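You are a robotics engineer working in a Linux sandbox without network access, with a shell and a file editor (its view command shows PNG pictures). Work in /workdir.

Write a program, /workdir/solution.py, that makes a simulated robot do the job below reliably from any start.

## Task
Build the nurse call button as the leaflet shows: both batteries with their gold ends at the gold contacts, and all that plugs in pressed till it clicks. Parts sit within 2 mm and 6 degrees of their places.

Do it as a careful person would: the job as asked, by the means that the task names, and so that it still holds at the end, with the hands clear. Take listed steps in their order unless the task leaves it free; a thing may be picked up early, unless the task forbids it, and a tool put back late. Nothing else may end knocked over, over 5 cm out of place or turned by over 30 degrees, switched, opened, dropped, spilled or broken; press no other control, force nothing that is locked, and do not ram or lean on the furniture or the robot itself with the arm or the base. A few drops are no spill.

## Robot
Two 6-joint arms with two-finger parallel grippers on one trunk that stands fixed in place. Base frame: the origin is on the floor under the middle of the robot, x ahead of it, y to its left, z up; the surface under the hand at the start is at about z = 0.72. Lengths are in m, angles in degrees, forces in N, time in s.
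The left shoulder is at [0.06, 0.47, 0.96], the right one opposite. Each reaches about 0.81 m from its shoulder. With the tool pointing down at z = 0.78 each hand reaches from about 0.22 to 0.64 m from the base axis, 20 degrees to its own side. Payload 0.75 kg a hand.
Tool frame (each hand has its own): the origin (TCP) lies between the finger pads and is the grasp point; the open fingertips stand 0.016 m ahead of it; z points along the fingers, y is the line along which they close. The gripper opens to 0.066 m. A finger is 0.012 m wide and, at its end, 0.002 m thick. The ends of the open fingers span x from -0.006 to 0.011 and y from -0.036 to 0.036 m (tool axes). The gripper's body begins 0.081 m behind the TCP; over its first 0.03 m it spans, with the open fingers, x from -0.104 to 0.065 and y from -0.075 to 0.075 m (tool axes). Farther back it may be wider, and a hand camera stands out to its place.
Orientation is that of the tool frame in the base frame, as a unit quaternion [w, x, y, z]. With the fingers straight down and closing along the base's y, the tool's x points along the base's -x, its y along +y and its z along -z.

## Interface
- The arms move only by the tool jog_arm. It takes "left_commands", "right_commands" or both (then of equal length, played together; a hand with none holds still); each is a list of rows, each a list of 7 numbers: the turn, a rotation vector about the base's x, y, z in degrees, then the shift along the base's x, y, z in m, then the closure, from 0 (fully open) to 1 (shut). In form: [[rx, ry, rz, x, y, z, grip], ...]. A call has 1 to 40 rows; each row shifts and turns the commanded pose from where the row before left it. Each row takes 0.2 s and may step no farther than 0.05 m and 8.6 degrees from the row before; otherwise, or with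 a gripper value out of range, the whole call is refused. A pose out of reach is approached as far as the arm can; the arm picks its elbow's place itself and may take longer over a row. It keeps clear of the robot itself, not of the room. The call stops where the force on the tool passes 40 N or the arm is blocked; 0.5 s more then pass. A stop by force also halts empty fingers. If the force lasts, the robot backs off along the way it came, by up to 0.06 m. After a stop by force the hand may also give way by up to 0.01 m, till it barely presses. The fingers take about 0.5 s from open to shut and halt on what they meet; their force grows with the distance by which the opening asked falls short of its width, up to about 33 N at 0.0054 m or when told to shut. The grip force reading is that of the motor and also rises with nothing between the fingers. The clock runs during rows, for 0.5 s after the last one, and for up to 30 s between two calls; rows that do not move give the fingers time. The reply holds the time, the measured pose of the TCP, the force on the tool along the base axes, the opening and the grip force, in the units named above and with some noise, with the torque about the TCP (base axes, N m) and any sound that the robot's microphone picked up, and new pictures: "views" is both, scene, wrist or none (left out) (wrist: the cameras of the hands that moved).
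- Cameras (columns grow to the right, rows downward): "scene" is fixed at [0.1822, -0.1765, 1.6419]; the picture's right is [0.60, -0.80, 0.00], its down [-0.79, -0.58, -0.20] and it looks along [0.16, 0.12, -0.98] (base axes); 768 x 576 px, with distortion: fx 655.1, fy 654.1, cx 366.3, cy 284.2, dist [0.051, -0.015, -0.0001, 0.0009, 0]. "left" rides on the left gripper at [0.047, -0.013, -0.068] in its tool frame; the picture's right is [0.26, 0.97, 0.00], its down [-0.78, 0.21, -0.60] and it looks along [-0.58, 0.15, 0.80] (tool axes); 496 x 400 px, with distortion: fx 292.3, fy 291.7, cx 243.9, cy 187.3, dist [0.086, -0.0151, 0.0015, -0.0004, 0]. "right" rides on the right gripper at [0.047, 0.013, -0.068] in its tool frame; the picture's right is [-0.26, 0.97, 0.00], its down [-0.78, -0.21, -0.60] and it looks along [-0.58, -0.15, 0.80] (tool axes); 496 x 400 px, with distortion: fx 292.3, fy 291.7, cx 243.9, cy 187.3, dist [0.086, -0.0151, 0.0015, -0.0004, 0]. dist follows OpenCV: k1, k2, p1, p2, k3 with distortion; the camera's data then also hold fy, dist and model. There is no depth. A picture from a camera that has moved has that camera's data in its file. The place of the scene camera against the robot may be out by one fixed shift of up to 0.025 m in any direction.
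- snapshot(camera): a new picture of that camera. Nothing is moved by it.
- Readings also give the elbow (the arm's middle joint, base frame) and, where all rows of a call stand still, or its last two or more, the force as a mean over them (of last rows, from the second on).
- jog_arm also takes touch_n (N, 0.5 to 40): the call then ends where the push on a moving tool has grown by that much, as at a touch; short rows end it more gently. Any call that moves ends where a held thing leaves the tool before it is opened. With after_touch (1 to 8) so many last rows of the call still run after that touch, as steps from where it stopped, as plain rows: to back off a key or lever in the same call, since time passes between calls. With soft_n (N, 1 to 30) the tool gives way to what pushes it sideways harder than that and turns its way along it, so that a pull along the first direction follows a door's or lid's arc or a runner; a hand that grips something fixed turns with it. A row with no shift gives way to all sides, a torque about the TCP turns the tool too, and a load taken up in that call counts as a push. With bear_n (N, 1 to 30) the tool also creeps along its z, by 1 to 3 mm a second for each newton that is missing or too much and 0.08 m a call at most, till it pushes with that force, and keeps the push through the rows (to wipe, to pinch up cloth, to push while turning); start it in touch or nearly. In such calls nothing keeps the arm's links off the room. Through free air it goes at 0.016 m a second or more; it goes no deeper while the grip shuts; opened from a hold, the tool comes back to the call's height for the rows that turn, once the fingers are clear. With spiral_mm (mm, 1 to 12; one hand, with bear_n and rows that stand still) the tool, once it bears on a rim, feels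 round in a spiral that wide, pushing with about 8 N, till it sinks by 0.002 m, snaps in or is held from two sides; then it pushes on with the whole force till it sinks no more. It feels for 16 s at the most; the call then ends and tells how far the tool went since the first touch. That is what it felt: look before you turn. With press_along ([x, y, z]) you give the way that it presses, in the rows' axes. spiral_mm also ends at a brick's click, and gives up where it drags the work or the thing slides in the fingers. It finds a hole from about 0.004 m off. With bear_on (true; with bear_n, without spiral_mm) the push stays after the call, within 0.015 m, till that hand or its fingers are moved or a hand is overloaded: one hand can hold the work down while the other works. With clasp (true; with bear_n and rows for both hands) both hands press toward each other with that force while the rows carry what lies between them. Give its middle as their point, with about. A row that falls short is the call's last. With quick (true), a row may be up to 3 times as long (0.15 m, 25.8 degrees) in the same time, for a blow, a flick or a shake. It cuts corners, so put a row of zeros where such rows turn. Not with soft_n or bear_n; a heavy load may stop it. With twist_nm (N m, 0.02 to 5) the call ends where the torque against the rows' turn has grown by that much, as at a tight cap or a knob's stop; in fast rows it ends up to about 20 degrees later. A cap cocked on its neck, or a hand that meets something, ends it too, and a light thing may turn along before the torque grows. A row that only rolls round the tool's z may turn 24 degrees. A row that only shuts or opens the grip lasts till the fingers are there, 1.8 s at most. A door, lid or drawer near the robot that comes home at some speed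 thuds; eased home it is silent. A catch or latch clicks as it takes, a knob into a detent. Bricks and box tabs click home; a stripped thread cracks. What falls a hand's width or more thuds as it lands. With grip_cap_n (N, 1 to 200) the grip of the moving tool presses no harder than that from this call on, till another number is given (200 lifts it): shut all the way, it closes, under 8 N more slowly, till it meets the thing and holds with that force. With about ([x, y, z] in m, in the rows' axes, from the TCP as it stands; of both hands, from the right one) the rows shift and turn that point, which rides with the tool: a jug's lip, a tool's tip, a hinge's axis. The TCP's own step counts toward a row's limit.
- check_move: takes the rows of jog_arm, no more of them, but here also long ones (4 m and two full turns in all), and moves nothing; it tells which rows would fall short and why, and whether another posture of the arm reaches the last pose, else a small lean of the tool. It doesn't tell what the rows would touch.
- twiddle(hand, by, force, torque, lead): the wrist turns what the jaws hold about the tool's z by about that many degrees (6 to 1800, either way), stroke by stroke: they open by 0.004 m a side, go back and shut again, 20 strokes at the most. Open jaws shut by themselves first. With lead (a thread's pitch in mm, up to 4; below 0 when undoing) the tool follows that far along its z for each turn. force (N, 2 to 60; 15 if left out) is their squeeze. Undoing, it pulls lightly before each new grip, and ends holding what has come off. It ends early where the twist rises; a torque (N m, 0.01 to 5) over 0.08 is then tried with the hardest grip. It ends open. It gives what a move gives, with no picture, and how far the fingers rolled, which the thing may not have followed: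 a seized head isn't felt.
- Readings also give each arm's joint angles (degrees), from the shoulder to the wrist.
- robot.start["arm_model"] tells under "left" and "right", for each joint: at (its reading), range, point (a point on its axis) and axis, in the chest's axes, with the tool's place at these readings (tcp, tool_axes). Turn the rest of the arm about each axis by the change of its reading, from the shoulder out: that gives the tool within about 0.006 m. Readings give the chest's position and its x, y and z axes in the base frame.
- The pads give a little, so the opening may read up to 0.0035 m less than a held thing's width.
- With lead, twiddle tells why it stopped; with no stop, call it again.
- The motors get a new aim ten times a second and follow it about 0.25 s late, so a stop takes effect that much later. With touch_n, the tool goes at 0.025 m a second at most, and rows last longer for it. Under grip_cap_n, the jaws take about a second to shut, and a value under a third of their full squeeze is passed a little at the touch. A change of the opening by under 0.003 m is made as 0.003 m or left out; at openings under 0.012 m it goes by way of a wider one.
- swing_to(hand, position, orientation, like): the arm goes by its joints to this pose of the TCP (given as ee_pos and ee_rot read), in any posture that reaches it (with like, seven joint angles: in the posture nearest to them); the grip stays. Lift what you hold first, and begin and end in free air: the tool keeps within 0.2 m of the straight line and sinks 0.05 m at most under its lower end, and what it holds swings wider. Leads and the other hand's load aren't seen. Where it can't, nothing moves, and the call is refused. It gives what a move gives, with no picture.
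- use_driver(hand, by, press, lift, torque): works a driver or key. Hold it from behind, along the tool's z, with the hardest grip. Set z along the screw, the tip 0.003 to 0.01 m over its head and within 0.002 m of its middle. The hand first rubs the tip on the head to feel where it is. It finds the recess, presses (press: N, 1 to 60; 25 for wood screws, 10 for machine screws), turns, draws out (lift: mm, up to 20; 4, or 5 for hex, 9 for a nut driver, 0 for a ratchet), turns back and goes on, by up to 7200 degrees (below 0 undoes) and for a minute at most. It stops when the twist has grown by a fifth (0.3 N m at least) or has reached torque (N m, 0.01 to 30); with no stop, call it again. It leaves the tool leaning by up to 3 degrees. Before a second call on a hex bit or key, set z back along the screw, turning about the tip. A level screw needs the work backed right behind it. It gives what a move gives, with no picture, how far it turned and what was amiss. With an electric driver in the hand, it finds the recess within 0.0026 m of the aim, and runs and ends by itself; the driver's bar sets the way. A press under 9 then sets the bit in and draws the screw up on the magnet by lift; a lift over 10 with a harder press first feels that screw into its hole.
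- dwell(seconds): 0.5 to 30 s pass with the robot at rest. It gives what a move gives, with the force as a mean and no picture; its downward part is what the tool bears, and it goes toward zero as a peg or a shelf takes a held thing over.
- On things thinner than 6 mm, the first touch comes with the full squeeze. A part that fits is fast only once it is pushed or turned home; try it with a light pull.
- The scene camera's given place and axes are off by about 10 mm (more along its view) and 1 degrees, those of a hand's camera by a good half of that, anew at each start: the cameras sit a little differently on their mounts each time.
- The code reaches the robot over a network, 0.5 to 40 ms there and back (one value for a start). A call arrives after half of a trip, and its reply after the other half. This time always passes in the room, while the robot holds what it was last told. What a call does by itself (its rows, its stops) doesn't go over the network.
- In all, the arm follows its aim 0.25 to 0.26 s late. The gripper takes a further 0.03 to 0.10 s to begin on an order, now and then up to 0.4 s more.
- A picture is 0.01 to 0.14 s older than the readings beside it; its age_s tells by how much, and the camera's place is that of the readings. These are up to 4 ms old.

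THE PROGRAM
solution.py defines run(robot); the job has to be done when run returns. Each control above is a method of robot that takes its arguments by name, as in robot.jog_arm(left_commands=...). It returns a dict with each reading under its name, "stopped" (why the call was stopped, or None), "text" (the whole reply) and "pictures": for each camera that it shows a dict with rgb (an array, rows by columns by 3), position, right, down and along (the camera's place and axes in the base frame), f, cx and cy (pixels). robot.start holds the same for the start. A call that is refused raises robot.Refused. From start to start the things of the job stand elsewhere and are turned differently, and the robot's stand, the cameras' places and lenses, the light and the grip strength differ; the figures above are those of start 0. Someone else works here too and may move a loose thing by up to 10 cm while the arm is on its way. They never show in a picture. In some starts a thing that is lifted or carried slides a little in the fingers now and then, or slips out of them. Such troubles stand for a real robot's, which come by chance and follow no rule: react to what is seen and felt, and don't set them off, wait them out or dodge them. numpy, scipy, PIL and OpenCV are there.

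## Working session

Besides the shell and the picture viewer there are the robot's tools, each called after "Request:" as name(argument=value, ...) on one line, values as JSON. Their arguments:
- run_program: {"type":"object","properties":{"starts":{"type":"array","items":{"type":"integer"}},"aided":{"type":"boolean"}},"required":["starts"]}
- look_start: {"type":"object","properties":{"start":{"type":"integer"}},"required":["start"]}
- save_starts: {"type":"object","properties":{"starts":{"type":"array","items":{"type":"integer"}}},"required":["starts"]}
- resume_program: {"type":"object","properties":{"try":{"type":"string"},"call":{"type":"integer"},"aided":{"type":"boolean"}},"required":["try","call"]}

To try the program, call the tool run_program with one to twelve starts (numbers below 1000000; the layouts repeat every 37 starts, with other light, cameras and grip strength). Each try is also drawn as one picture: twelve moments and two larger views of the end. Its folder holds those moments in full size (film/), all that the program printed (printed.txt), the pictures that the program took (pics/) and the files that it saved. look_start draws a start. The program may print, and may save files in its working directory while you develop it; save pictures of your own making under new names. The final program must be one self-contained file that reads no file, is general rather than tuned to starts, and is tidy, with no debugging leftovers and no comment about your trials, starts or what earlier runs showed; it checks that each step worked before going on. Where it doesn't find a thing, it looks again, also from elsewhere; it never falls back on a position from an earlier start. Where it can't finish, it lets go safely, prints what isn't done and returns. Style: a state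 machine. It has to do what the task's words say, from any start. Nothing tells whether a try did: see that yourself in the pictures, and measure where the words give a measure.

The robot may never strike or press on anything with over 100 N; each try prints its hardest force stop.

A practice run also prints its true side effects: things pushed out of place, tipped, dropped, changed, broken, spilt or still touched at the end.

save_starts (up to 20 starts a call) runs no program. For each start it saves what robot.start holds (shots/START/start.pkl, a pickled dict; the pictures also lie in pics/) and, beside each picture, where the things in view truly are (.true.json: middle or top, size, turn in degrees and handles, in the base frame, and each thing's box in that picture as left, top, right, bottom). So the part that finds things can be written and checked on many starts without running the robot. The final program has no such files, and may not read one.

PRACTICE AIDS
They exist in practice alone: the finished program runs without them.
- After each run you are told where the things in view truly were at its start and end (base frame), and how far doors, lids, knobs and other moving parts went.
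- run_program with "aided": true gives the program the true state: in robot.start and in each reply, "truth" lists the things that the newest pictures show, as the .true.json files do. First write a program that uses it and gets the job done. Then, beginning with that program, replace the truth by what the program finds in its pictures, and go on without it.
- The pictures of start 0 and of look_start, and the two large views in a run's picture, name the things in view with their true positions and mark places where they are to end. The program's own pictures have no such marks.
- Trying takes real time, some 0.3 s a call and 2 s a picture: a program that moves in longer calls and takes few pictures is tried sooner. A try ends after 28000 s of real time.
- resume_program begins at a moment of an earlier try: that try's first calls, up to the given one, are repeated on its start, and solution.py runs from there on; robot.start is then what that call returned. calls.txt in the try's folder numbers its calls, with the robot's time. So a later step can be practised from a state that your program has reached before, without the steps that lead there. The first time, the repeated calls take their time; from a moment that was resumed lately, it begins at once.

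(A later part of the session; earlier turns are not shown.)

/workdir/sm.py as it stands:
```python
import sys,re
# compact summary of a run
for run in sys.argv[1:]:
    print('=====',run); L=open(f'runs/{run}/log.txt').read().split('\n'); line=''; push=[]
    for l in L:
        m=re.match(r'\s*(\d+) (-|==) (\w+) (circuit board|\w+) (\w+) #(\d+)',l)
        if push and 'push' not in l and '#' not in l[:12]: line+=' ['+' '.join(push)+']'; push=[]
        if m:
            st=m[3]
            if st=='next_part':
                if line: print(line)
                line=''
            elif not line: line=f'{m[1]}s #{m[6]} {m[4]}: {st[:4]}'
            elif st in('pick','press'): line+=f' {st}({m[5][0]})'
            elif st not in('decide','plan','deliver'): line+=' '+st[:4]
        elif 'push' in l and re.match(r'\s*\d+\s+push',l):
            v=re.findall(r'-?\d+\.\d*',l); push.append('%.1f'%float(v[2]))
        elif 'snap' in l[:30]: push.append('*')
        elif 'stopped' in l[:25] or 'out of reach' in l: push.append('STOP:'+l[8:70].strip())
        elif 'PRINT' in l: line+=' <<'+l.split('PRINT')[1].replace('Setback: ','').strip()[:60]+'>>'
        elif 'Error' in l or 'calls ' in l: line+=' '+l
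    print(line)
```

Request:
run_program(starts=[1,6,7,11,15,20,25,26,29,30,32,33], aided=true)

```text
start 1: the program ran to its end; ended at 783 s after 373 calls; force stops 0; side effects: none; picture: runs/016_start1/film.png
truly, at the start (base frame, m): circuit board middle [0.545, 0.05, 0.741], turned -90.0 degrees; signal lamp middle [0.454, 0.066, 0.736], turned -160.0 degrees; round buzzer middle [0.449, -0.115, 0.735], turned -100.0 degrees; push switch middle [0.418, 0.032, 0.736], turned 164.0 degrees; radio module middle [0.318, -0.11, 0.731], turned 90.0 degrees; battery cell middle [0.491, -0.331, 0.736], turned 62.0 degrees; battery cell middle [0.341, -0.381, 0.736], turned -133.0 degrees; call unit cover middle [0.39, -0.135, 0.742], turned -90.0 degrees; round call key middle [0.418, -0.295, 0.737], turned 139.0 degrees; lamp lens middle [0.332, -0.181, 0.737], turned 65.0 degrees; purple work board middle [0.46, -0.135, 0.728], turned -90.0 degrees; call unit back middle [0.51, -0.135, 0.739], turned -90.0 degrees
truly, at the end (base frame, m): circuit board middle [0.51, -0.106, 0.743], turned -90.0 degrees; signal lamp middle [0.51, -0.072, 0.749], turned 152.0 degrees; round buzzer middle [0.51, -0.095, 0.747], turned 2.0 degrees; push switch middle [0.508, 0.042, 0.736], turned -179.0 degrees; battery cell middle [0.491, -0.331, 0.736], turned 62.0 degrees; battery cell middle [0.341, -0.381, 0.736], turned -133.0 degrees; call unit cover middle [0.39, -0.135, 0.742], turned -90.0 degrees; round call key middle [0.418, -0.295, 0.737], turned 139.0 degrees; lamp lens middle [0.332, -0.181, 0.737], turned 65.0 degrees
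Not done: radio, switch, battery, battery, cover, lens, key not fitted.
calls 373 pics 109 real 1268 cpu 187 setbacks 17

start 6: the program ran to its end; ended at 864 s after 493 calls; force stops 0; side effects: none; picture: runs/016_start6/film.png
truly, at the start (base frame, m): circuit board middle [0.545, 0.2, 0.741], turned -90.0 degrees; signal lamp middle [0.341, 0.203, 0.736], turned -75.0 degrees; round buzzer middle [0.449, 0.02, 0.735], turned -3.0 degrees; push switch middle [0.413, 0.159, 0.736], turned -119.0 degrees; radio module middle [0.433, 0.252, 0.735], turned 76.0 degrees; battery cell middle [0.521, -0.136, 0.736], turned -80.0 degrees; battery cell middle [0.311, -0.037, 0.727], turned 93.0 degrees; call unit cover middle [0.39, 0.015, 0.742], turned -90.0 degrees; round call key middle [0.461, -0.113, 0.737], turned -16.0 degrees; lamp lens middle [0.333, -0.29, 0.729], turned 179.0 degrees; purple work board middle [0.46, 0.015, 0.728], turned -90.0 degrees; call unit back middle [0.51, 0.015, 0.739], turned -90.0 degrees; call button leaflet middle [0.695, 0.015, 0.853], turned -90.0 degrees
truly, at the end (base frame, m): circuit board middle [0.509, 0.043, 0.743], turned -90.0 degrees; push switch middle [0.509, 0.026, 0.748], turned -1.0 degrees; radio module middle [0.504, 0.003, 0.747], turned 90.0 degrees; call unit cover middle [0.509, 0.014, 0.748], turned -90.0 degrees; round call key middle [0.509, 0.026, 0.764], turned -117.0 degrees; lamp lens middle [0.51, 0.078, 0.764], turned 154.0 degrees
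The call button is built.
calls 493 pics 119 real 1262 cpu 119 setbacks 2

start 7: the program ran to its end; ended at 1855 s after 936 calls; force stops 0; side effects: nc radio is still touched; picture: runs/016_start7/film.png
truly, at the start (base frame, m): circuit board middle [0.595, 0.2, 0.741], turned -90.0 degrees; signal lamp middle [0.388, 0.337, 0.726], turned -130.0 degrees; round buzzer middle [0.492, 0.127, 0.735], turned -124.0 degrees; push switch middle [0.505, 0.169, 0.736], turned 130.0 degrees; radio module middle [0.361, 0.253, 0.726], turned 12.0 degrees; battery cell middle [0.532, -0.12, 0.736], turned -138.0 degrees; battery cell middle [0.385, -0.215, 0.736], turned 15.0 degrees; call unit cover middle [0.44, 0.015, 0.742], turned -90.0 degrees; round call key middle [0.566, -0.223, 0.737], turned 75.0 degrees; lamp lens middle [0.377, 0.044, 0.737], turned 95.0 degrees; purple work board middle [0.51, 0.015, 0.728], turned -90.0 degrees; call unit back middle [0.56, 0.015, 0.739], turned -90.0 degrees; call button leaflet middle [0.745, 0.015, 0.853], turned -90.0 degrees
truly, at the end (base frame, m): circuit board middle [0.561, 0.043, 0.743], turned -90.0 degrees; signal lamp middle [0.561, 0.078, 0.749], turned 151.0 degrees; round buzzer middle [0.561, 0.054, 0.748], turned -100.0 degrees; radio module middle [0.245, 0.469, 0.935], turned 90.0 degrees; battery cell middle [0.532, -0.12, 0.736], turned -138.0 degrees; battery cell middle [0.385, -0.215, 0.736], turned 15.0 degrees; call unit cover middle [0.441, 0.015, 0.742], turned -90.0 degrees; round call key middle [0.566, -0.224, 0.737], turned 75.0 degrees; lamp lens middle [0.378, 0.044, 0.737], turned 95.0 degrees
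Not done: radio, switch, battery, battery, cover, lens, key not fitted.
calls 936 pics 244 real 2395 cpu 375 setbacks 19

start 11: the program ran to its end; ended at 1542 s after 787 calls; force stops 0; side effects: none; picture: runs/016_start11/film.png
truly, at the start (base frame, m): circuit board middle [0.545, 0.15, 0.741], turned -90.0 degrees; signal lamp middle [0.316, 0.045, 0.726], turned -93.0 degrees; round buzzer middle [0.445, -0.026, 0.735], turned 92.0 degrees; push switch middle [0.468, 0.125, 0.736], turned 116.0 degrees; radio module middle [0.487, 0.222, 0.735], turned -113.0 degrees; battery cell middle [0.516, -0.17, 0.736], turned 150.0 degrees; battery cell middle [0.559, -0.262, 0.736], turned 2.0 degrees; call unit cover middle [0.39, -0.035, 0.742], turned -90.0 degrees; round call key middle [0.451, -0.185, 0.737], turned 21.0 degrees; lamp lens middle [0.325, -0.371, 0.729], turned 177.0 degrees; purple work board middle [0.46, -0.035, 0.728], turned -90.0 degrees; call unit back middle [0.51, -0.035, 0.739], turned -90.0 degrees; call button leaflet middle [0.695, -0.035, 0.853], turned -90.0 degrees
truly, at the end (base frame, m): circuit board middle [0.509, -0.008, 0.743], turned -90.0 degrees; signal lamp middle [0.425, 0.136, 0.735], turned 45.0 degrees; round buzzer middle [0.509, 0.003, 0.748], turned 19.0 degrees; push switch middle [0.468, 0.125, 0.736], turned 116.0 degrees; radio module middle [0.487, 0.221, 0.735], turned -113.0 degrees; battery cell middle [0.517, -0.17, 0.736], turned 150.0 degrees; call unit cover middle [0.39, -0.035, 0.742], turned -90.0 degrees; round call key middle [0.451, -0.185, 0.737], turned 21.0 degrees; lamp lens middle [0.325, -0.371, 0.729], turned 177.0 degrees
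Not done: lamp, radio, switch, battery, battery, cover, lens, key not fitted.
calls 787 pics 199 real 2003 cpu 343 setbacks 3

start 15: the program ran to its end; ended at 901 s after 364 calls; force stops 2, the hardest at 40 N; side effects: nc lamp is still touched; picture: runs/016_start15/film.png
truly, at the start (base frame, m): circuit board middle [0.545, 0.25, 0.741], turned -90.0 degrees; signal lamp middle [0.316, 0.315, 0.727], turned -130.0 degrees; round buzzer middle [0.441, 0.211, 0.735], turned -23.0 degrees; push switch middle [0.503, 0.232, 0.736], turned 39.0 degrees; radio module middle [0.374, 0.143, 0.735], turned 10.0 degrees; battery cell middle [0.549, -0.066, 0.736], turned 44.0 degrees; battery cell middle [0.475, -0.154, 0.736], turned 92.0 degrees; call unit cover middle [0.408, -0.08, 0.742], turned 82.0 degrees; round call key middle [0.334, -0.215, 0.737], turned 121.0 degrees; lamp lens middle [0.305, 0.155, 0.73], turned -69.0 degrees; purple work board middle [0.46, 0.065, 0.728], turned -90.0 degrees; call unit back middle [0.51, 0.065, 0.739], turned -90.0 degrees; call button leaflet middle [0.695, 0.065, 0.853], turned -90.0 degrees
truly, at the end (base frame, m): circuit board middle [0.511, 0.093, 0.743], turned -90.0 degrees; signal lamp middle [0.257, 0.469, 0.943], turned 178.0 degrees; round buzzer middle [0.511, 0.104, 0.747], turned -21.0 degrees; push switch middle [0.504, 0.231, 0.736], turned 39.0 degrees; radio module middle [0.403, 0.227, 0.735], turned 15.0 degrees; battery cell middle [0.55, -0.067, 0.736], turned 44.0 degrees; battery cell middle [0.476, -0.155, 0.736], turned 92.0 degrees; call unit cover middle [0.408, -0.081, 0.742], turned 82.0 degrees; round call key middle [0.334, -0.215, 0.737], turned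 121.0 degrees; lamp lens middle [0.305, 0.155, 0.73], turned -69.0 degrees
Not done: lamp, radio, switch, battery, battery, cover, lens, key not fitted.
calls 364 pics 113 real 1385 cpu 275 setbacks 18

start 20: the program ran to its end; ended at 1282 s after 727 calls; force stops 0; side effects: none; picture: runs/016_start20/film.png
truly, at the start (base frame, m): circuit board middle [0.495, 0.05, 0.741], turned -90.0 degrees; signal lamp middle [0.267, 0.135, 0.727], turned -176.0 degrees; round buzzer middle [0.382, -0.005, 0.735], turned 141.0 degrees; push switch middle [0.362, 0.051, 0.736], turned 95.0 degrees; radio module middle [0.361, 0.124, 0.735], turned -10.0 degrees; battery cell middle [0.468, -0.279, 0.736], turned -75.0 degrees; battery cell middle [0.442, -0.356, 0.736], turned 180.0 degrees; call unit cover middle [0.34, -0.135, 0.742], turned -90.0 degrees; round call key middle [0.264, 0.011, 0.733], turned 137.0 degrees; lamp lens middle [0.283, -0.357, 0.737], turned 149.0 degrees; call unit back middle [0.46, -0.135, 0.739], turned -90.0 degrees; purple work board middle [0.41, -0.135, 0.728], turned -90.0 degrees; call button leaflet middle [0.652, -0.129, 0.853], turned -90.0 degrees
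truly, at the end (base frame, m): circuit board middle [0.459, -0.108, 0.743], turned -90.0 degrees; radio module middle [0.454, -0.148, 0.747], turned 90.0 degrees; battery cell middle [0.447, -0.189, 0.745], turned -90.0 degrees; call unit cover middle [0.459, -0.136, 0.748], turned -90.0 degrees; round call key middle [0.459, -0.124, 0.764], turned 172.0 degrees; lamp lens middle [0.459, -0.072, 0.764], turned 169.0 degrees; purple work board middle [0.41, -0.136, 0.728], turned -90.0 degrees; call unit back middle [0.459, -0.136, 0.739], turned -90.0 degrees
The call button is built.
calls 727 pics 164 real 1932 cpu 249 setbacks 4

start 25: the program ran to its end; ended at 957 s after 452 calls; force stops 0; side effects: nc radio is still touched; picture: runs/016_start25/film.png
truly, at the start (base frame, m): circuit board middle [0.385, 0.173, 0.741], turned -45.0 degrees; signal lamp middle [0.288, 0.056, 0.736], turned 139.0 degrees; round buzzer middle [0.338, 0.044, 0.735], turned 126.0 degrees; push switch middle [0.411, 0.015, 0.736], turned 81.0 degrees; radio module middle [0.293, -0.06, 0.726], turned -89.0 degrees; battery cell middle [0.681, -0.135, 0.736], turned 168.0 degrees; battery cell middle [0.545, -0.124, 0.736], turned -94.0 degrees; call unit cover middle [0.407, -0.067, 0.742], turned -45.0 degrees; round call key middle [0.443, -0.211, 0.733], turned 3.0 degrees; lamp lens middle [0.565, -0.296, 0.737], turned -146.0 degrees; purple work board middle [0.456, -0.018, 0.728], turned -45.0 degrees; call unit back middle [0.491, 0.018, 0.739], turned -45.0 degrees; call button leaflet middle [0.628, 0.146, 0.853], turned -45.0 degrees
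truly, at the end (base frame, m): circuit board middle [0.47, 0.039, 0.743], turned -45.0 degrees; signal lamp middle [0.445, 0.064, 0.748], turned 153.0 degrees; round buzzer middle [0.462, 0.047, 0.747], turned 26.0 degrees; push switch middle [0.411, 0.015, 0.736], turned 81.0 degrees; radio module middle [0.25, 0.472, 0.935], turned -177.0 degrees; battery cell middle [0.681, -0.134, 0.736], turned 168.0 degrees; battery cell middle [0.544, -0.123, 0.736], turned -94.0 degrees; call unit cover middle [0.407, -0.067, 0.742], turned -45.0 degrees; round call key middle [0.442, -0.211, 0.733], turned 4.0 degrees; lamp lens middle [0.565, -0.296, 0.737], turned -146.0 degrees
Not done: radio, switch, battery, battery, cover, lens, key not fitted.
calls 452 pics 117 real 1354 cpu 181 setbacks 13

start 26: the program ran to its end; ended at 916 s after 441 calls; force stops 0; side effects: none; picture: runs/016_start26/film.png
truly, at the start (base frame, m): circuit board middle [0.545, 0.2, 0.741], turned -90.0 degrees; signal lamp middle [0.351, 0.313, 0.727], turned 134.0 degrees; round buzzer middle [0.455, 0.047, 0.735], turned 83.0 degrees; push switch middle [0.421, 0.165, 0.736], turned 83.0 degrees; radio module middle [0.343, 0.133, 0.735], turned 121.0 degrees; battery cell middle [0.537, -0.13, 0.737], turned 116.0 degrees; battery cell middle [0.526, -0.217, 0.736], turned 14.0 degrees; call unit cover middle [0.387, -0.083, 0.742], turned 75.0 degrees; round call key middle [0.315, -0.219, 0.733], turned -51.0 degrees; lamp lens middle [0.609, -0.22, 0.729], turned -88.0 degrees; purple work board middle [0.46, 0.015, 0.728], turned -90.0 degrees; call unit back middle [0.51, 0.015, 0.739], turned -90.0 degrees; call button leaflet middle [0.698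, 0.03, 0.853], turned -89.0 degrees
truly, at the end (base frame, m): circuit board middle [0.51, 0.045, 0.743], turned -90.0 degrees; signal lamp middle [0.51, 0.08, 0.749], turned -22.0 degrees; round buzzer middle [0.51, 0.056, 0.748], turned 43.0 degrees; push switch middle [0.491, 0.238, 0.736], turned 60.0 degrees; radio module middle [0.505, 0.005, 0.747], turned -90.0 degrees; battery cell middle [0.537, -0.13, 0.737], turned 115.0 degrees; battery cell middle [0.526, -0.217, 0.736], turned 14.0 degrees; call unit cover middle [0.387, -0.083, 0.742], turned 75.0 degrees; round call key middle [0.315, -0.219, 0.733], turned -51.0 degrees; lamp lens middle [0.609, -0.22, 0.729], turned -88.0 degrees
Not done: switch, battery, battery, cover, lens, key not fitted.
calls 441 pics 121 real 1432 cpu 220 setbacks 20

start 29: the program ran to its end; ended at 1023 s after 470 calls; force stops 0; side effects: none; picture: runs/016_start29/film.png
truly, at the start (base frame, m): circuit board middle [0.545, 0.2, 0.741], turned -90.0 degrees; signal lamp middle [0.354, 0.28, 0.736], turned 123.0 degrees; round buzzer middle [0.491, 0.138, 0.735], turned -57.0 degrees; push switch middle [0.49, 0.195, 0.736], turned -87.0 degrees; radio module middle [0.312, 0.028, 0.726], turned 66.0 degrees; battery cell middle [0.373, -0.218, 0.736], turned 163.0 degrees; battery cell middle [0.523, -0.234, 0.736], turned -149.0 degrees; call unit cover middle [0.388, 0.062, 0.742], turned -96.0 degrees; round call key middle [0.35, -0.154, 0.737], turned -177.0 degrees; lamp lens middle [0.441, -0.206, 0.737], turned -54.0 degrees; purple work board middle [0.46, 0.015, 0.728], turned -90.0 degrees; call unit back middle [0.51, 0.015, 0.739], turned -90.0 degrees; call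 button leaflet middle [0.695, 0.015, 0.853], turned -90.0 degrees
truly, at the end (base frame, m): circuit board middle [0.508, 0.045, 0.746], turned -90.0 degrees; signal lamp middle [0.506, 0.08, 0.752], turned -115.0 degrees; round buzzer middle [0.507, 0.056, 0.75], turned -177.0 degrees; push switch middle [0.49, 0.195, 0.736], turned -87.0 degrees; radio module middle [0.437, 0.187, 0.735], turned 0.0 degrees; battery cell middle [0.373, -0.218, 0.736], turned 163.0 degrees; battery cell middle [0.523, -0.234, 0.736], turned -149.0 degrees; call unit cover middle [0.388, 0.062, 0.742], turned -96.0 degrees; round call key middle [0.35, -0.154, 0.737], turned -177.0 degrees; lamp lens middle [0.441, -0.206, 0.737], turned -54.0 degrees
Not done: radio, switch, battery, battery, cover, lens, key not fitted.
calls 470 pics 126 real 1409 cpu 216 setbacks 14

start 30: the program ran to its end; ended at 981 s after 549 calls; force stops 0; side effects: none; picture: runs/016_start30/film.png
truly, at the start (base frame, m): circuit board middle [0.545, 0.1, 0.741], turned -90.0 degrees; signal lamp middle [0.347, 0.185, 0.736], turned -79.0 degrees; round buzzer middle [0.453, 0.003, 0.735], turned 147.0 degrees; push switch middle [0.501, 0.1, 0.736], turned -94.0 degrees; radio module middle [0.366, 0.03, 0.735], turned -16.0 degrees; battery cell middle [0.36, -0.2, 0.736], turned -8.0 degrees; battery cell middle [0.355, -0.327, 0.736], turned -64.0 degrees; call unit cover middle [0.39, -0.085, 0.742], turned -90.0 degrees; round call key middle [0.484, -0.33, 0.737], turned -145.0 degrees; lamp lens middle [0.303, -0.115, 0.729], turned 88.0 degrees; purple work board middle [0.46, -0.085, 0.728], turned -90.0 degrees; call unit back middle [0.51, -0.085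, 0.739], turned -90.0 degrees; call button leaflet middle [0.699, -0.103, 0.853], turned -91.0 degrees
truly, at the end (base frame, m): call unit cover middle [0.509, -0.086, 0.748], turned -90.0 degrees; round call key middle [0.509, -0.074, 0.764], turned -8.0 degrees; lamp lens middle [0.509, -0.022, 0.764], turned 128.0 degrees
The call button is built.
calls 549 pics 121 real 1385 cpu 127 setbacks 2

start 32: the program ran to its end; ended at 1691 s after 1036 calls; force stops 0; side effects: none; picture: runs/016_start32/film.png
truly, at the start (base frame, m): circuit board middle [0.595, 0.15, 0.741], turned -90.0 degrees; signal lamp middle [0.572, 0.075, 0.736], turned 155.0 degrees; round buzzer middle [0.504, 0.126, 0.735], turned 98.0 degrees; push switch middle [0.51, 0.155, 0.736], turned -90.0 degrees; radio module middle [0.355, 0.136, 0.726], turned 1.0 degrees; battery cell middle [0.56, -0.212, 0.736], turned 48.0 degrees; battery cell middle [0.502, -0.237, 0.736], turned 139.0 degrees; call unit cover middle [0.427, -0.02, 0.742], turned -60.0 degrees; round call key middle [0.365, -0.305, 0.733], turned -108.0 degrees; lamp lens middle [0.399, -0.144, 0.737], turned -146.0 degrees; purple work board middle [0.51, -0.035, 0.728], turned -90.0 degrees; call unit back middle [0.56, -0.035, 0.739], turned -90.0 degrees
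truly, at the end (base frame, m): circuit board middle [0.56, -0.006, 0.743], turned -90.0 degrees; signal lamp middle [0.561, 0.029, 0.748], turned 98.0 degrees; round buzzer middle [0.561, 0.005, 0.748], turned 19.0 degrees; push switch middle [0.441, 0.086, 0.736], turned -46.0 degrees; radio module middle [0.555, -0.045, 0.748], turned 90.0 degrees; battery cell middle [0.561, -0.213, 0.736], turned 48.0 degrees; battery cell middle [0.503, -0.236, 0.736], turned 139.0 degrees; call unit cover middle [0.427, -0.02, 0.742], turned -60.0 degrees; round call key middle [0.364, -0.305, 0.733], turned -108.0 degrees
Not done: switch, battery, battery, cover, lens, key not fitted.
calls 1036 pics 210 real 2116 cpu 196 setbacks 5

start 33: the program ran to its end; ended at 1600 s after 861 calls; force stops 2, the hardest at 40 N; side effects: none; picture: runs/016_start33/film.png
truly, at the start (base frame, m): circuit board middle [0.495, 0.05, 0.741], turned -90.0 degrees; signal lamp middle [0.478, -0.023, 0.736], turned -140.0 degrees; round buzzer middle [0.402, -0.061, 0.735], turned 54.0 degrees; push switch middle [0.431, 0.007, 0.736], turned -13.0 degrees; radio module middle [0.267, 0.039, 0.726], turned -52.0 degrees; battery cell middle [0.456, -0.322, 0.736], turned -1.0 degrees; battery cell middle [0.418, -0.378, 0.736], turned -161.0 degrees; call unit cover middle [0.34, -0.135, 0.742], turned -90.0 degrees; round call key middle [0.264, -0.092, 0.733], turned -79.0 degrees; lamp lens middle [0.435, -0.273, 0.737], turned 154.0 degrees; call unit back middle [0.46, -0.135, 0.739], turned -90.0 degrees; purple work board middle [0.41, -0.135, 0.728], turned -90.0 degrees; call button leaflet middle [0.645, -0.135, 0.853], turned -90.0 degrees
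truly, at the end (base frame, m): circuit board middle [0.459, -0.107, 0.743], turned -90.0 degrees; round buzzer middle [0.459, -0.096, 0.748], turned 53.0 degrees; push switch middle [0.459, -0.124, 0.748], turned 179.0 degrees; radio module middle [0.454, -0.147, 0.747], turned 93.0 degrees; call unit cover middle [0.46, -0.136, 0.748], turned -90.0 degrees; round call key middle [0.46, -0.124, 0.764], turned -13.0 degrees; lamp lens middle [0.46, -0.072, 0.764], turned 168.0 degrees; purple work board middle [0.41, -0.135, 0.728], turned -90.0 degrees; call unit back middle [0.46, -0.136, 0.739], turned -90.0 degrees
The call button is built.
calls 861 pics 196 real 2146 cpu 342 setbacks 5
```

```bash
cd /workdir; sed -i "s/elif st not in('decide','plan','deliver')/elif st not in('decide','plan','deliver','approach','recover')/; s/\[:60\]+'>>'/.replace('the ','')[:44]+'>>'/" sm.py; python sm.py 016_start1 016_start7 016_start11 016_start15 | cut -c1-1100
```

```text
===== 016_start1
0s #0 None: get_ find surv
54s #19 circuit board: exam pick(l) set_ [0.2 -0.0] exam pick(r) inse [-0.0 -0.2 -0.5] chec pick(r) inse [6.5 6.7 6.6] inse [-0.1 -0.1 0.0] chec
265s #133 buzzer: exam pick(r) inse <<buzzer cannot be lined up with its place.>> inse [-1.9 -1.8 -2.8 -4.1 * -7.1 -7.0] chec
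326s #182 lamp: exam pick(l) set_ [0.2 -2.3] exam pick(r) inse <<lamp cannot be lined up with its place.>> inse [1.1 -0.5 -1.2 * -3.6 -3.3] chec
456s #260 radio: exam <<radio is not where it was.>>
471s #263 radio: sear exam <<radio is not where it was.>>
503s #273 radio: sear exam <<radio is not where it was.>>
515s #279 radio: sear exam <<radio is not where it was.>>
546s #288 radio: sear exam <<radio is not where it was.>>
579s #297 radio: sear exam <<radio is not where it was.>>
598s #302 radio: sear exam <<radio is not where it was.>>
616s #307 radio: sear exam <<radio is not where it was.>>
647s #320 radio: sear <<radio is nowhere to be seen.>>
672s #336 radio: sear exam <<radio is not where it was.>>
683s #342 radio: sear exam <<radio is not where it was.>>
692s #346 radio: sear exam <<radio is not where it was.>>
722s #353 radio: sear exam <<radio is not where it was.>>
730s #357 radio: sear exam <<radio is not where it was.>>
746s #361 radio: sear exam <<radio is not where it was.>> fini <<Not done: radio, switch, battery, battery, c>>  783 calls 373 pics 109 real 1268 cpu 187 setbacks 17
===== 016_start7
0s #0 None: get_ find surv
56s #19 circuit board: exam pick(l) inse [4.8 4.2 2.8] inse [7.5 5.3 0.4] chec
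145s #76 buzzer: exam pick(l) set_ [-1.2 -1.4] exam pick(l) inse [3.6 1.7 -0.3 -1.7 * -5.2 -4.7] chec
258s #144 lamp: exam <<lamp is not where it was.>>
281s #151 lamp: sear exam <<lamp is not where it was.>>
348s #168 lamp: sear exam pick(l) set_ [0.2 0.4] exam pick(l) set_ [-0.0 -0.1] exam pick(l) set_ [-0.0 -0.2] exam pick(l) set_ [0.7 0.7] exam pick(l) set_ [1.7 1.6] exam pick(l) set_ [1.2 1.1] exam pick(l) set_ [1.3 1.5] exam pick(l) set_ [1.9 1.9] exam pick(l) set_ [1.8 2.1] exam pick(l) set_ [0.5 0.6] exam pick(l) set_ [2.2 2.2] exam pick(l) set_ [0.8 0.7] exam pick(l) set_ [0.8 0.9] exam pick(l) set_ [0.3 0.3] exam pick(l) set_ [2.1 2.1] exam pick(l) set_ [2.6 2.5] exam pick(l) set_ [0.8 -0.6] exam pick(l) inse [-1.3 -3.6 -5.6 * -7.8 -7.8] chec
1339s #694 radio: sear exam <<radio is not where it was.>>
1380s #708 radio: sear exam <<radio is not where it was.>>
1401s #715 radio: sear exam <<radio is not where it was.>>
1437s #727 radio: exam <<radio is not where it was.>>
1446s #730 radio: sear exam <<radio is not where it was.>>
1483s #738 radio: sear exam <<radio is not where it was.>>
1502s #744 radio: sear exam <<radio is not where it was.>>
1528s #752 radio: sear exam pick(l) set_ [0.7 -0.1] exam pick(l) set_ [1.4 1.3] exam pick(l) inse [4.0 4.1 4.0 4.0 4.1] inse [3.1 3.1 2.9 2.8 3.2] inse <<radio cannot be lined up with its place.>> set_ [2.5 2.6] exam <<radio is not where it was.>>
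1748s #893 radio: sear exam <<radio is not where it was.>>
1758s #897 radio: sear exam pick(l) <<there is no place to set radio down.>> <<there is no place to set radio down.>> <<there is no place to set radio down.>> <<there is no place to set radio down.>> fini <<there is no place to set radio down.>> <<there is no place to set radio down.>> <<there is no place to set radio down.>> <<Not done: radio, switch, battery, battery, c>> 1855 calls 936 pics 244 real 2395 cpu 375 setbacks 19
===== 016_start11
0s #0 None: get_ find surv
57s #19 circuit board: exam pick(l) inse [5.8 5.8 2.4] chec
133s #57 buzzer: exam pick(r) inse [2.6 0.9 0.8 -0.4 * -3.4 -3.0] chec
213s #97 lamp: sear exam <<no hand can take lamp as it lies.>>
283s #116 lamp: exam pick(l) set_ [2.2 1.5] exam pick(l) set_ [1.2 1.2] exam pick(l) set_ [0.6 0.5] exam pick(l) set_ [0.6 0.6] exam pick(l) set_ [0.8 0.8] exam pick(l) set_ [0.7 0.5] exam pick(l) set_ [-0.5 -1.9] exam pick(l) set_ [0.5 0.6] exam pick(l) set_ [0.8 0.8] exam pick(l) set_ [0.1 0.1] exam pick(l) set_ [0.6 0.7] exam pick(l) set_ [0.2 0.2] exam pick(l) <<fingers do not get round lamp.>>
972s #482 lamp: exam pick(l) set_ [-0.2 -0.3] exam pick(l) set_ [0.5 0.6] exam pick(l) set_ [-0.7 -0.7] exam pick(l) set_ [1.0 0.9] exam pick(l) set_ [0.5 0.2] exam pick(l) set_ [1.7 1.5] exam pick(l) set_ [0.6 0.6] exam pick(l) set_ [0.2 0.1] exam pick(l) set_ [0.4 0.3] exam pick(l) set_ [1.8 1.8] exam pick(l) <<fingers do not get round lamp.>> fini <<Not done: lamp, radio, switch, battery, batt>> 1542 calls 787 pics 199 real 2003 cpu 343 setbacks 3
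===== 016_start15
0s #0 None: get_ find surv
61s #19 circuit board: exam pick(l) inse [6.1 1.3 -0.1] chec
130s #56 buzzer: exam pick(l) inse [1.6 0.7 -1.4 -3.3 * -6.4 -6.3] chec
188s #96 lamp: sear <<lamp is nowhere to be seen.>>
253s #114 lamp: sear exam <<lamp is not where it was.>>
346s #134 lamp: sear exam <<lamp is not where it was.>>
359s #138 lamp: sear exam <<lamp is not where it was.>>
407s #153 lamp: sear exam <<lamp is not where it was.>>
416s #157 lamp: sear exam <<lamp is not where it was.>>
429s #161 lamp: sear exam <<lamp is not where it was.>>
456s #169 lamp: sear exam <<lamp is not where it was.>>
475s #175 lamp: sear exam <<lamp is not where it was.>>
525s #187 lamp: sear exam <<lamp is not where it was.>>
588s #200 lamp: sear exam <<lamp is not where it was.>>
610s #206 lamp: sear exam <<lamp is not where it was.>>
635s #215 lamp: sear exam pick(l) inse [-2.3 -4.9 -4.9 -5.7 -7.5 -7.4] chec press(l) [-2.1 -11.5 -11.9 -12.1 -12.2 -12.3 -12.4 -12.4 -11.5] chec press(l) [-1.5 -11.4 -11.9 -12.0 -12.1 -12.2 -12.3 STOP:#299 stopped in row 4 (left hand): the force on the tool passe -11.2] chec insp press(l) [-2.2 -11.5 -11.7 -11.8 -11.9 -12.1 -12.1 STOP:#323 stopped in row 4 (left hand): the force on the tool passe -11.2] chec insp pick(l) <<lamp is not where it was.>>
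828s #338 lamp: exam <<lamp is not where it was.>>
835s #341 lamp: exam pick(l) <<there is no place to set lamp down.>> fini <<there is no place to set lamp down.>> <<there is no place to set lamp down.>> <<there is no place to set lamp down.>> <<Not done: lamp, radio, switch, battery, batt>>  901 calls 364 pics 113 real 1385 cpu 275 setbacks 18
```

```bash
cd /workdir && python sm.py 016_start20 016_start25 016_start26 016_start29 016_start32 016_start33 016_start6 016_start30 | sed -E 's/ exam pick\((.)\) set_ \[[^]]*\]/ R\1/g; s/ is not where it was\./ gone/g' | cut -c1-420 | grep -vE "^[0-9]+s #[0-9]+ (None: get_|.*: insp$)"
```

```text
===== 016_start20
60s #19 circuit board: Rl exam pick(r) inse [6.6 7.0 6.9] inse [0.1 -0.1 -0.2] chec
261s #104 buzzer: sear exam pick(r) inse [0.7 -1.0 -3.0 * -6.4 -6.1] chec
323s #144 lamp: sear <<lamp is nowhere to be seen.>>
386s #162 lamp: sear exam <<lamp gone>>
425s #172 lamp: sear exam pick(l) <<fingers do not get round lamp.>>
472s #193 lamp: Rl exam pick(r) inse [0.3 -1.5 -3.7 * -6.6 -6.2] chec
591s #261 radio: Rl exam pick(r) inse [1.3 -0.3 -2.3 * -5.8 -5.6] chec
723s #330 switch: exam pick(r) inse [2.0 0.9 -0.7 * -4.4 -4.2] chec
771s #360 battery: exam pick(r) inse [1.1 -0.4 * -3.7 -3.6] chec
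817s #396 battery: exam pick(r) inse [0.3 -1.5 -3.3 -6.4 -7.5 -7.8 -9.3 -13.6 * -16.6] chec
889s #450 battery: insp exam
916s #464 cover: exam pick(r) inse [6.1 6.0 6.0 5.9 6.2] inse [5.8 5.8 5.7 5.5 5.9] inse [6.5 6.6 6.3 6.0 6.5] inse [5.3 5.2 4.5 4.3 4.1 4.0 3.0 2.9 3.4] inse [6.2 6.2 6.1 5.9 6.3] inse [4.5 4.5 4.4 4.3 4.7] <<cover does not go in.>> set_ [0.4 -2.0] exam pick(r) inse [0.0 -2.8 -3.1 -3.3 -3.8 * -4.7 -4.2] chec
1108s #605 lens: exam pick(r) inse [0.8 0.7 0.6 0.5 1.0] inse [0.6 0.4 0.3 -0.2 -4.0] inse [1.9 -0.3 -3.9 -4.3 -4.4 -3.7] chec press(r) [2.1 1.9 1.5 * 0.5 1.0] chec
1215s #685 key: exam pick(r) inse [0.5 -0.2 -1.1 -1.6 * -6.1 -5.9] chec
1276s #726 None: fini <<The call button is built.>> 1282 calls 727 pics 164 real 1932 cpu 249 setbacks 4
===== 016_start25
57s #19 circuit board: exam pick(l) inse [6.7 3.6 -0.1] chec
124s #56 buzzer: exam pick(l) inse [0.5 -1.1 -2.8 -3.9 * -6.5 -5.4] chec
200s #96 lamp: exam pick(l) inse [2.7 1.1 -0.9 -3.4 * -6.1 -6.1] chec
260s #131 radio: exam pick(r) <<fingers do not get round radio.>>
307s #150 radio: exam pick(r) <<fingers do not get round radio.>>
342s #169 radio: exam pick(l) <<fingers do not get round radio.>>
389s #190 radio: Rr Rl exam pick(l) <<radio gone>>
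568s #268 radio: exam <<radio gone>>
575s #271 radio: sear Rl Rr Rl Rl Rr exam pick(l) <<there is no place to set radio down.>> <<there is no place to set radio down.>> <<there is no place to set radio down.>> <<there is no place to set radio down.>> <<there is no place to set radio down.>> fini <<there is no place to set radio down.>> <<there is no place to set radio down.>> <<there is no place to set radio down.>> <<Not done: radio, switch, battery, b
===== 016_start26
61s #19 circuit board: exam pick(l) inse [5.3 1.2 0.1] chec
127s #57 buzzer: exam pick(l) inse [1.2 -1.1 -3.1 * -6.3 -4.5] chec
203s #96 lamp: Rl exam pick(l) inse [0.8 -3.2 -9.1 -9.3 -9.4 -9.2] chec press(l) [5.0 3.7 3.1 2.5 2.2 2.1 1.9 1.8 1.9 STOP:#182 stopped in row 3 (left hand): the held thing left the too] <<part slipped out of left hand.>>
356s #183 lamp: Rl Rl Rl Rl Rl exam pick(l) inse [0.6 -1.1 -2.8 * -5.9 -5.8] chec
710s #350 radio: sear exam pick(l) inse [1.3 -0.6 -2.6 * -5.5 -5.5] chec
793s #393 switch: exam pick(l) <<there is no place to set switch down.>> <<there is no place to set switch down.>> <<there is no place to set switch down.>> <<there is no place to set switch down.>> <<there is no place to set switch down.>> <<there is no place to set switch down.>> <<there is no place to set switch down.>> <<there is no place to set switch down.>> <<there is no place to set switch down.>> <<there is 
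===== 016_start29
60s #19 circuit board: exam pick(l) inse [6.3 6.5 6.5] inse [-0.1 -0.5 -0.4] chec
147s #76 buzzer: exam pick(l) inse [1.1 -0.6 -2.6 * -6.0 -5.8] chec
211s #122 lamp: exam pick(l) inse [0.5 -0.7 * -5.0 -5.0] chec
258s #153 radio: sear exam <<radio gone>>
288s #161 radio: sear exam <<radio gone>>
305s #169 radio: exam <<no hand can take radio as it lies.>>
331s #176 radio: exam <<no hand can take radio as it lies.>>
358s #184 radio: exam <<no hand can take radio as it lies.>>
395s #193 radio: exam <<no hand can take radio as it lies.>>
426s #202 radio: exam <<radio gone>>
442s #206 radio: exam <<no hand can take radio as it lies.>>
469s #214 radio: exam <<radio gone>>
490s #221 radio: sear exam <<radio gone>>
510s #227 radio: sear exam <<radio gone>>
522s #231 radio: sear exam <<radio gone>>
538s #236 radio: exam <<radio gone>>
545s #239 radio: Rl Rl Rl Rl Rl Rl Rl Rl exam <<radio gone>> fini <<Not done: radio, switch, battery, battery, c>> 1023 calls 470 pics 126 real 1409 cpu 216 setbacks 14
===== 016_start32
55s #19 circuit board: exam pick(l) <<fingers do not get round circuit board.>>
110s #40 circuit board: exam pick(l) inse [2.3 2.3 2.5] inse [4.9 4.5 4.5] chec pick(l) inse [5.7 0.6 -0.6] chec
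229s #133 buzzer: exam pick(l) inse [2.8 1.8 1.5 -1.4 * -4.5 -4.1] chec
286s #169 lamp: exam pick(l) inse [2.1 0.7 -1.3 * -4.9 -4.1] chec
331s #200 radio: Rl exam pick(l) <<fingers do not get round radio.>>
440s #250 radio: Rl Rl Rl Rl exam pick(r) inse [2.7 2.1 2.1 1.8 1.3 1.2] inse [2.8 1.9 1.6 1.5 1.7 1.6] inse [2.8 2.8 2.8 2.7 2.8] inse [3.1 3.0 2.9 2.9 3.1] inse [3.8 2.5 2.1 2.1 2.1 2.0] inse [3.8 3.5 3.5 3.5 3.4] <<radio does not go in.>> set_ [1.3 1.2] exam pick(r) inse [3.4 1.8 -0.6 * -3.8 -3.7] chec
917s #529 switch: sear Rl Rl Rl Rl Rl Rl Rl Rl exam pick(l) <<fingers do not get round switch.>>
1252s #745 switch: Rl Rl Rl Rl Rl Rl Rl Rl Rl Rl exam pick(l) <<fingers do not get round switch.>> fini <<Not done: switch, battery, battery, cover, l>> 1691 calls 1036 pics 210 real 2116 cpu 196 setbacks 5
===== 016_start33
56s #19 circuit board: Rl exam pick(r) inse [4.8 4.9 4.5] inse [2.2 2.2 2.2] chec
247s #98 buzzer: exam pick(r) inse [0.9 -1.0 -1.8 -3.6 * -6.0 -6.1] chec
293s #134 lamp: exam pick(r) inse [1.4 0.2 -2.0 * -4.9 -5.0] chec
349s #173 radio: exam pick(r) <<fingers do not get round radio.>>
395s #194 radio: Rl exam pick(l) <<there is no place to set radio down.>> <<there is no place to set radio down.>> <<there is no place to set radio down.>> set_ [0.3 0.2] Rl Rl Rr Rr Rr Rr exam pick(r) [STOP:#447 stopped in row 2 (right hand): the force on the tool pass] <<right arm was stopped.>>
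977s #448 radio: Rr Rl exam pick(r) inse [2.8 2.7 2.6 2.4 2.5] inse [2.5 2.6 2.5 2.5 2.5] inse [2.3 1.8 0.4 * -2.9 -2.9] chec
1212s #582 switch: exam pick(r) inse [2.4 2.0 1.3 -0.3 * -3.4 -3.4] chec
1266s #616 battery: exam pick(r) inse [0.9 0.2 -2.9 * -5.3 -5.3] chec
1309s #648 battery: exam pick(r) inse [3.1 0.7 -0.5 * -4.0 -4.2] chec
1356s #683 circuit board: insp pick(r) inse [0.7 0.4 0.3] chec
1422s #734 cover: exam pick(r) inse [0.3 -2.3 -2.7 -2.7 -2.6 -2.6 -2.7 * -3.9 -3.9] chec
1464s #766 lens: exam pick(r) inse [0.0 -2.2 -2.8 * -3.6 -3.6] chec
1504s #797 key: Rr exam pick(r) inse [-2.3 * -4.5 -4.5] chec
1594s #860 None: fini <<The call button is built.>> 1600 calls 861 pics 196 real 2146 cpu 342 setbacks 5
===== 016_start6
56s #19 circuit board: exam pick(l) inse <<circuit board cannot be lined up with its pl>> inse [-0.8 -1.5 -1.7] chec
135s #67 buzzer: exam <<no hand can take buzzer as it lies.>>
154s #74 buzzer: exam pick(l) inse [0.5 -2.6 -3.5 * -7.2 -5.9] chec
225s #111 lamp: exam pick(l) inse [1.7 1.3 -0.2 -2.3 * -6.0 -5.2] chec
279s #146 radio: exam pick(l) inse [1.5 0.6 -0.8 * -5.0 -4.8] chec
343s #186 switch: exam pick(l) inse [1.3 1.2 -0.9 * -4.6 -2.4] chec
408s #226 battery: exam pick(r) inse [4.1 -0.6 * -6.2 -6.1] chec
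457s #258 battery: Rr exam pick(r) inse [2.7 -0.3 -1.7 * -6.2 -6.2] chec
580s #323 radio: insp pick(l) stra chec
626s #353 cover: exam pick(l) inse [0.4 -0.5 -3.1 -3.6 * -4.7 -3.7] chec
667s #387 lens: Rr exam pick(l) inse [0.1 -0.1 -1.1 * -6.2 -3.1] chec
804s #461 key: exam pick(r) inse [1.0 -1.6 -3.3 * -4.1 -3.9] chec
856s #492 None: fini <<The call button is built.>>  864 calls 493 pics 119 real 1262 cpu 119 setbacks 2
===== 016_start30
57s #19 circuit board: exam pick(l) inse [5.7 0.8 -0.7] chec
143s #62 buzzer: exam pick(r) inse [1.4 -0.1 -2.0 * -5.4 -5.3] chec
209s #103 lamp: Rl exam pick(r) inse [0.6 -0.4 -2.1 * -6.0 -5.8] chec
314s #162 radio: exam pick(r) <<radio gone>>
354s #173 radio: exam <<radio gone>>
361s #176 radio: Rl exam pick(r) inse [1.8 1.5 -0.4 * -3.4 -2.9] chec
507s #252 switch: sear Rl exam pick(r) inse [1.9 1.0 * -3.6 -3.7] chec
624s #318 battery: exam pick(r) inse [3.0 1.7 -0.9 * -3.7 -3.7] chec
675s #354 battery: exam pick(r) inse [2.3 1.7 * -1.7 -1.9] chec
743s #403 cover: exam pick(r) inse [0.4 -2.2 -2.6 -2.6 -2.7 -3.0 * -3.7 -3.6] chec
792s #440 lens: Rr exam pick(r) inse [-0.8 -0.8 -1.0 -1.1 1.2] inse [-0.1 -4.1 -5.6 -5.7 * -6.6 -5.4] chec
921s #515 key: exam pick(r) inse [1.9 1.3 -3.1 * -4.5 -4.3] chec
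974s #548 None: fini <<The call button is built.>>  981 calls 549 pics 121 real 1385 cpu 127 setbacks 2
```

```bash
cd /workdir && awk '$1>=348 && $1<=640' runs/016_start7/log.txt | grep -E "carry|decide|deliver| id[0-9]+ lamp|set_down" | cut -c1-210; cat tl.py
```

```text
 350     id133 lamp [44] merit 0.33 odd 0.15 sure 1 U[-248.  -199.1   -2.5] tilt 90 yaw 133 | err [ 73.  -28.1   0.5] tilt 90 yaw -40 0.6s
 350     id134 lamp [44] merit 0.64 odd 0.15 sure 0 U[  64.2 -142.9   11.9] tilt 87 yaw -37 | err [385.2  28.1  14.9] tilt 90 yaw -40 0.6s
 350     id135 lamp [44] merit 0.26 odd 0.00 sure 0 U[  70.1 -104.9    6.6] tilt 2 yaw 91 | err [391.1  66.1   9.6] tilt 90 yaw -40 0.4s
 366     id145 lamp [45] merit 0.62 odd 0.15 sure 1 U[-325.8 -175.4   -2.6] tilt 90 yaw 166 | err [-4.8 -4.4  0.4] tilt 90 yaw -40 0.4s
 380     id153 lamp [46] merit 1.36 odd 0.15 sure 1 U[-321.9 -171.4   -2.9] tilt 89 yaw 141 | err [-0.9 -0.4  0.1] tilt 90 yaw -40 0.6s
 391     id154 lamp [46, 47, 48] merit 1.01 odd 0.15 sure 1 U[-321.7 -172.8   -1.9] tilt 90 yaw 141 | err [-0.7 -1.8  1.1] tilt 90 yaw -40 1.4s
 391 - decide lamp left #180 cpu 91 U[-322.2 -173.1   -2.2] tilt 89 yaw 144 | err [-1.2 -2.1  0.8] tilt 90 yaw -40 [310.1 -20.6  89.9   0.2] 
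 391    carry 24 cost inf None 0.2s
 391    carry 3024 cost 15.5 ('left', 'w13', 'z in part', array([ 1.,  0., -0.]), 'lean at pick 1') 0.8s
 415 - deliver lamp left #194 cpu 94 U[-323.3 -172.    27.8] tilt 89 yaw 69 | err [-1.3 -2.   0.8] tilt 90 yaw -38  [ 0.3  0.  -0.6] [-0.   0.1 -0. ]
 415 - set_down lamp left #195 cpu 96   [-0.4 -0.1 -1.1] [ 0.   1.1 -0.1]
 437     id159 lamp [53] merit 1.56 odd 0.15 sure 1 U[-121.7 -142.7    6. ] tilt 91 yaw 135 | err [-1.7 -0.7  0. ] tilt 90 yaw -45 0.5s
 448     id160 lamp [53, 54, 55] merit 1.46 odd 0.15 sure 1 U[-121.7 -143.4    6.5] tilt 91 yaw 136 | err [-1.7 -1.4  0.5] tilt 90 yaw -45 1.9s
 448 - decide lamp left #211 cpu 101 U[-121.7 -143.4    6.5] tilt 91 yaw 136 | err [-1.7 -1.4  0.5] tilt 90 yaw -45 [154.  -11.9  91.3   0.2] 
 448    carry 24 cost inf None 0.0s
 448    carry 3024 cost 19.5 ('left', 'w13', 'z in part', array([ 1.,  0., -0.]), 'lean at pick 1') 0.8s
 471 - deliver lamp left #220 cpu 104 U[-122.2 -145.2   37.4] tilt 90 yaw -148 | err [-1.2 -1.2  0.4] tilt 90 yaw -41  [-0.4 -0.  -2.1] [0.  0.2 0. ]
 471 - set_down lamp left #221 cpu 106   [-1.3 -0.1 -1.7] [ 0.   0.9 -0.4]
 489     id167 lamp [60] merit 1.19 odd 0.30 sure 0 U[-122.3 -144.     3.6] tilt 72 yaw 141 | err [-0.3 -1.  -2.4] tilt 90 yaw -44 0.5s
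 500     id168 lamp [60, 61, 62] merit 1.39 odd 0.15 sure 1 U[-123.6 -144.7    6.4] tilt 90 yaw 137 | err [-1.6 -1.7  0.4] tilt 90 yaw -44 1.8s
 500 - decide lamp left #237 cpu 111 U[-123.6 -144.7    6.3] tilt 90 yaw 137 | err [-1.6 -1.7  0.3] tilt 90 yaw -44 [156.  -12.4  89.9  -0.1] 
 500    carry 24 cost inf None 0.0s
 500    carry 3024 cost 24.9 ('left', 'w13', 'z in part', array([ 1.,  0., -0.]), 'lean at pick 0') 0.6s
 528 - deliver lamp left #251 cpu 113 U[-125.4 -143.9   35.7] tilt 89 yaw 69 | err [-0.4 -0.9 -0.3] tilt 90 yaw -49  [-0.6  0.   0.2] [ 0. -0. -0.]
 528 - set_down lamp left #252 cpu 115   [-0.1 -0.1 -0. ] [ 0.   1.3 -0.6]
 546     id177 lamp [67] merit 1.40 odd 0.15 sure 1 U[-224.6  -71.4    6.3] tilt 90 yaw 152 | err [-0.6 -1.4  0.3] tilt 90 yaw -30 0.6s
 559     id178 lamp [67, 68, 69] merit 1.37 odd 0.15 sure 1 U[-224.4  -71.5    7.5] tilt 90 yaw 152 | err [-0.4 -1.5  1.5] tilt 90 yaw -30 2.1s
 559 - decide lamp left #266 cpu 120 U[-224.4  -71.6    7.5] tilt 90 yaw 151 | err [-0.4 -1.6  1.5] tilt 90 yaw -30 [175.2 -11.6  90.1  -0.2] 
 559    carry 24 cost inf None 0.0s
 559    carry 3024 cost 28.3 ('left', 'w13', 'z in part', array([1. , 0. , 0.2]), 'lean at pick 9') 0.7s
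 586 - deliver lamp left #278 cpu 123 U[-221.9  -74.9   36.5] tilt 90 yaw 136 | err [ 1.1 -1.9  0.5] tilt 90 yaw -26  [-0.2  0.   1.4] [-0.   0.1 -0. ]
 586 - set_down lamp left #279 cpu 125   [-0.1  0.   0.7] [0.  1.5 0. ]
 604     id187 lamp [74] merit 1.40 odd 0.15 sure 1 U[-248.8 -118.5    7. ] tilt 89 yaw 151 | err [ 2.2 -2.5  1. ] tilt 90 yaw -29 0.5s
 613     id188 lamp [74, 75, 76] merit 1.38 odd 0.15 sure 1 U[-250.8 -118.2    8. ] tilt 89 yaw 151 | err [ 0.2 -2.2  2. ] tilt 90 yaw -29 1.8s
 613 - decide lamp left #295 cpu 129 U[-250.9 -118.3    7.9] tilt 89 yaw 152 | err [ 0.1 -2.3  1.9] tilt 90 yaw -29 [220.7 -11.3  89.2  -0.2] 
 613    carry 24 cost inf None 0.2s
 613    carry 3024 cost 31.5 ('left', 'w13', 'z in part', array([ 1. ,  0. , -0.2]), 'lean at pick 8') 0.6s
 632 - deliver lamp left #305 cpu 131 U[-251.  -117.7   38.9] tilt 88 yaw 67 | err [ 1.  -2.7  0.9] tilt 90 yaw -28  [ 0.5  0.  -1.4] [ 0.   0.1 -0. ]
 632 - set_down lamp left #306 cpu 134   [ 0.8 -0.1 -2.2] [ 0.1  0.8 -0.4]
import pickle,sys,numpy as np
run=sys.argv[1]; S,I=pickle.load(open(f'runs/{run}/shots.pkl','rb'))
for name in sys.argv[2:]:
    last=None; print(name,end=': ')
    for n,s in enumerate(S):
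        t=s['truth'].get(name); b=s['truth'].get('back')
        if not t or not b: continue
        b=b[0]; a=np.radians(b['yaw']); R=np.array([[np.cos(a),np.sin(a),0],[-np.sin(a),np.cos(a),0],[0,0,1]])
        v=[(*(R@(np.array(x['centre'])-(*b['centre'][:2],.729))*1000).round().astype(int).tolist(),'t%d'%x['tilt'],'y%d'%((x['yaw']-b['yaw']+180)%360-180)) for x in t]
        if v!=last: print(f"v{n}#{s['call']}",*[' '.join(map(str,x)) for x in v],end=' | ')
        last=v
    print()
```

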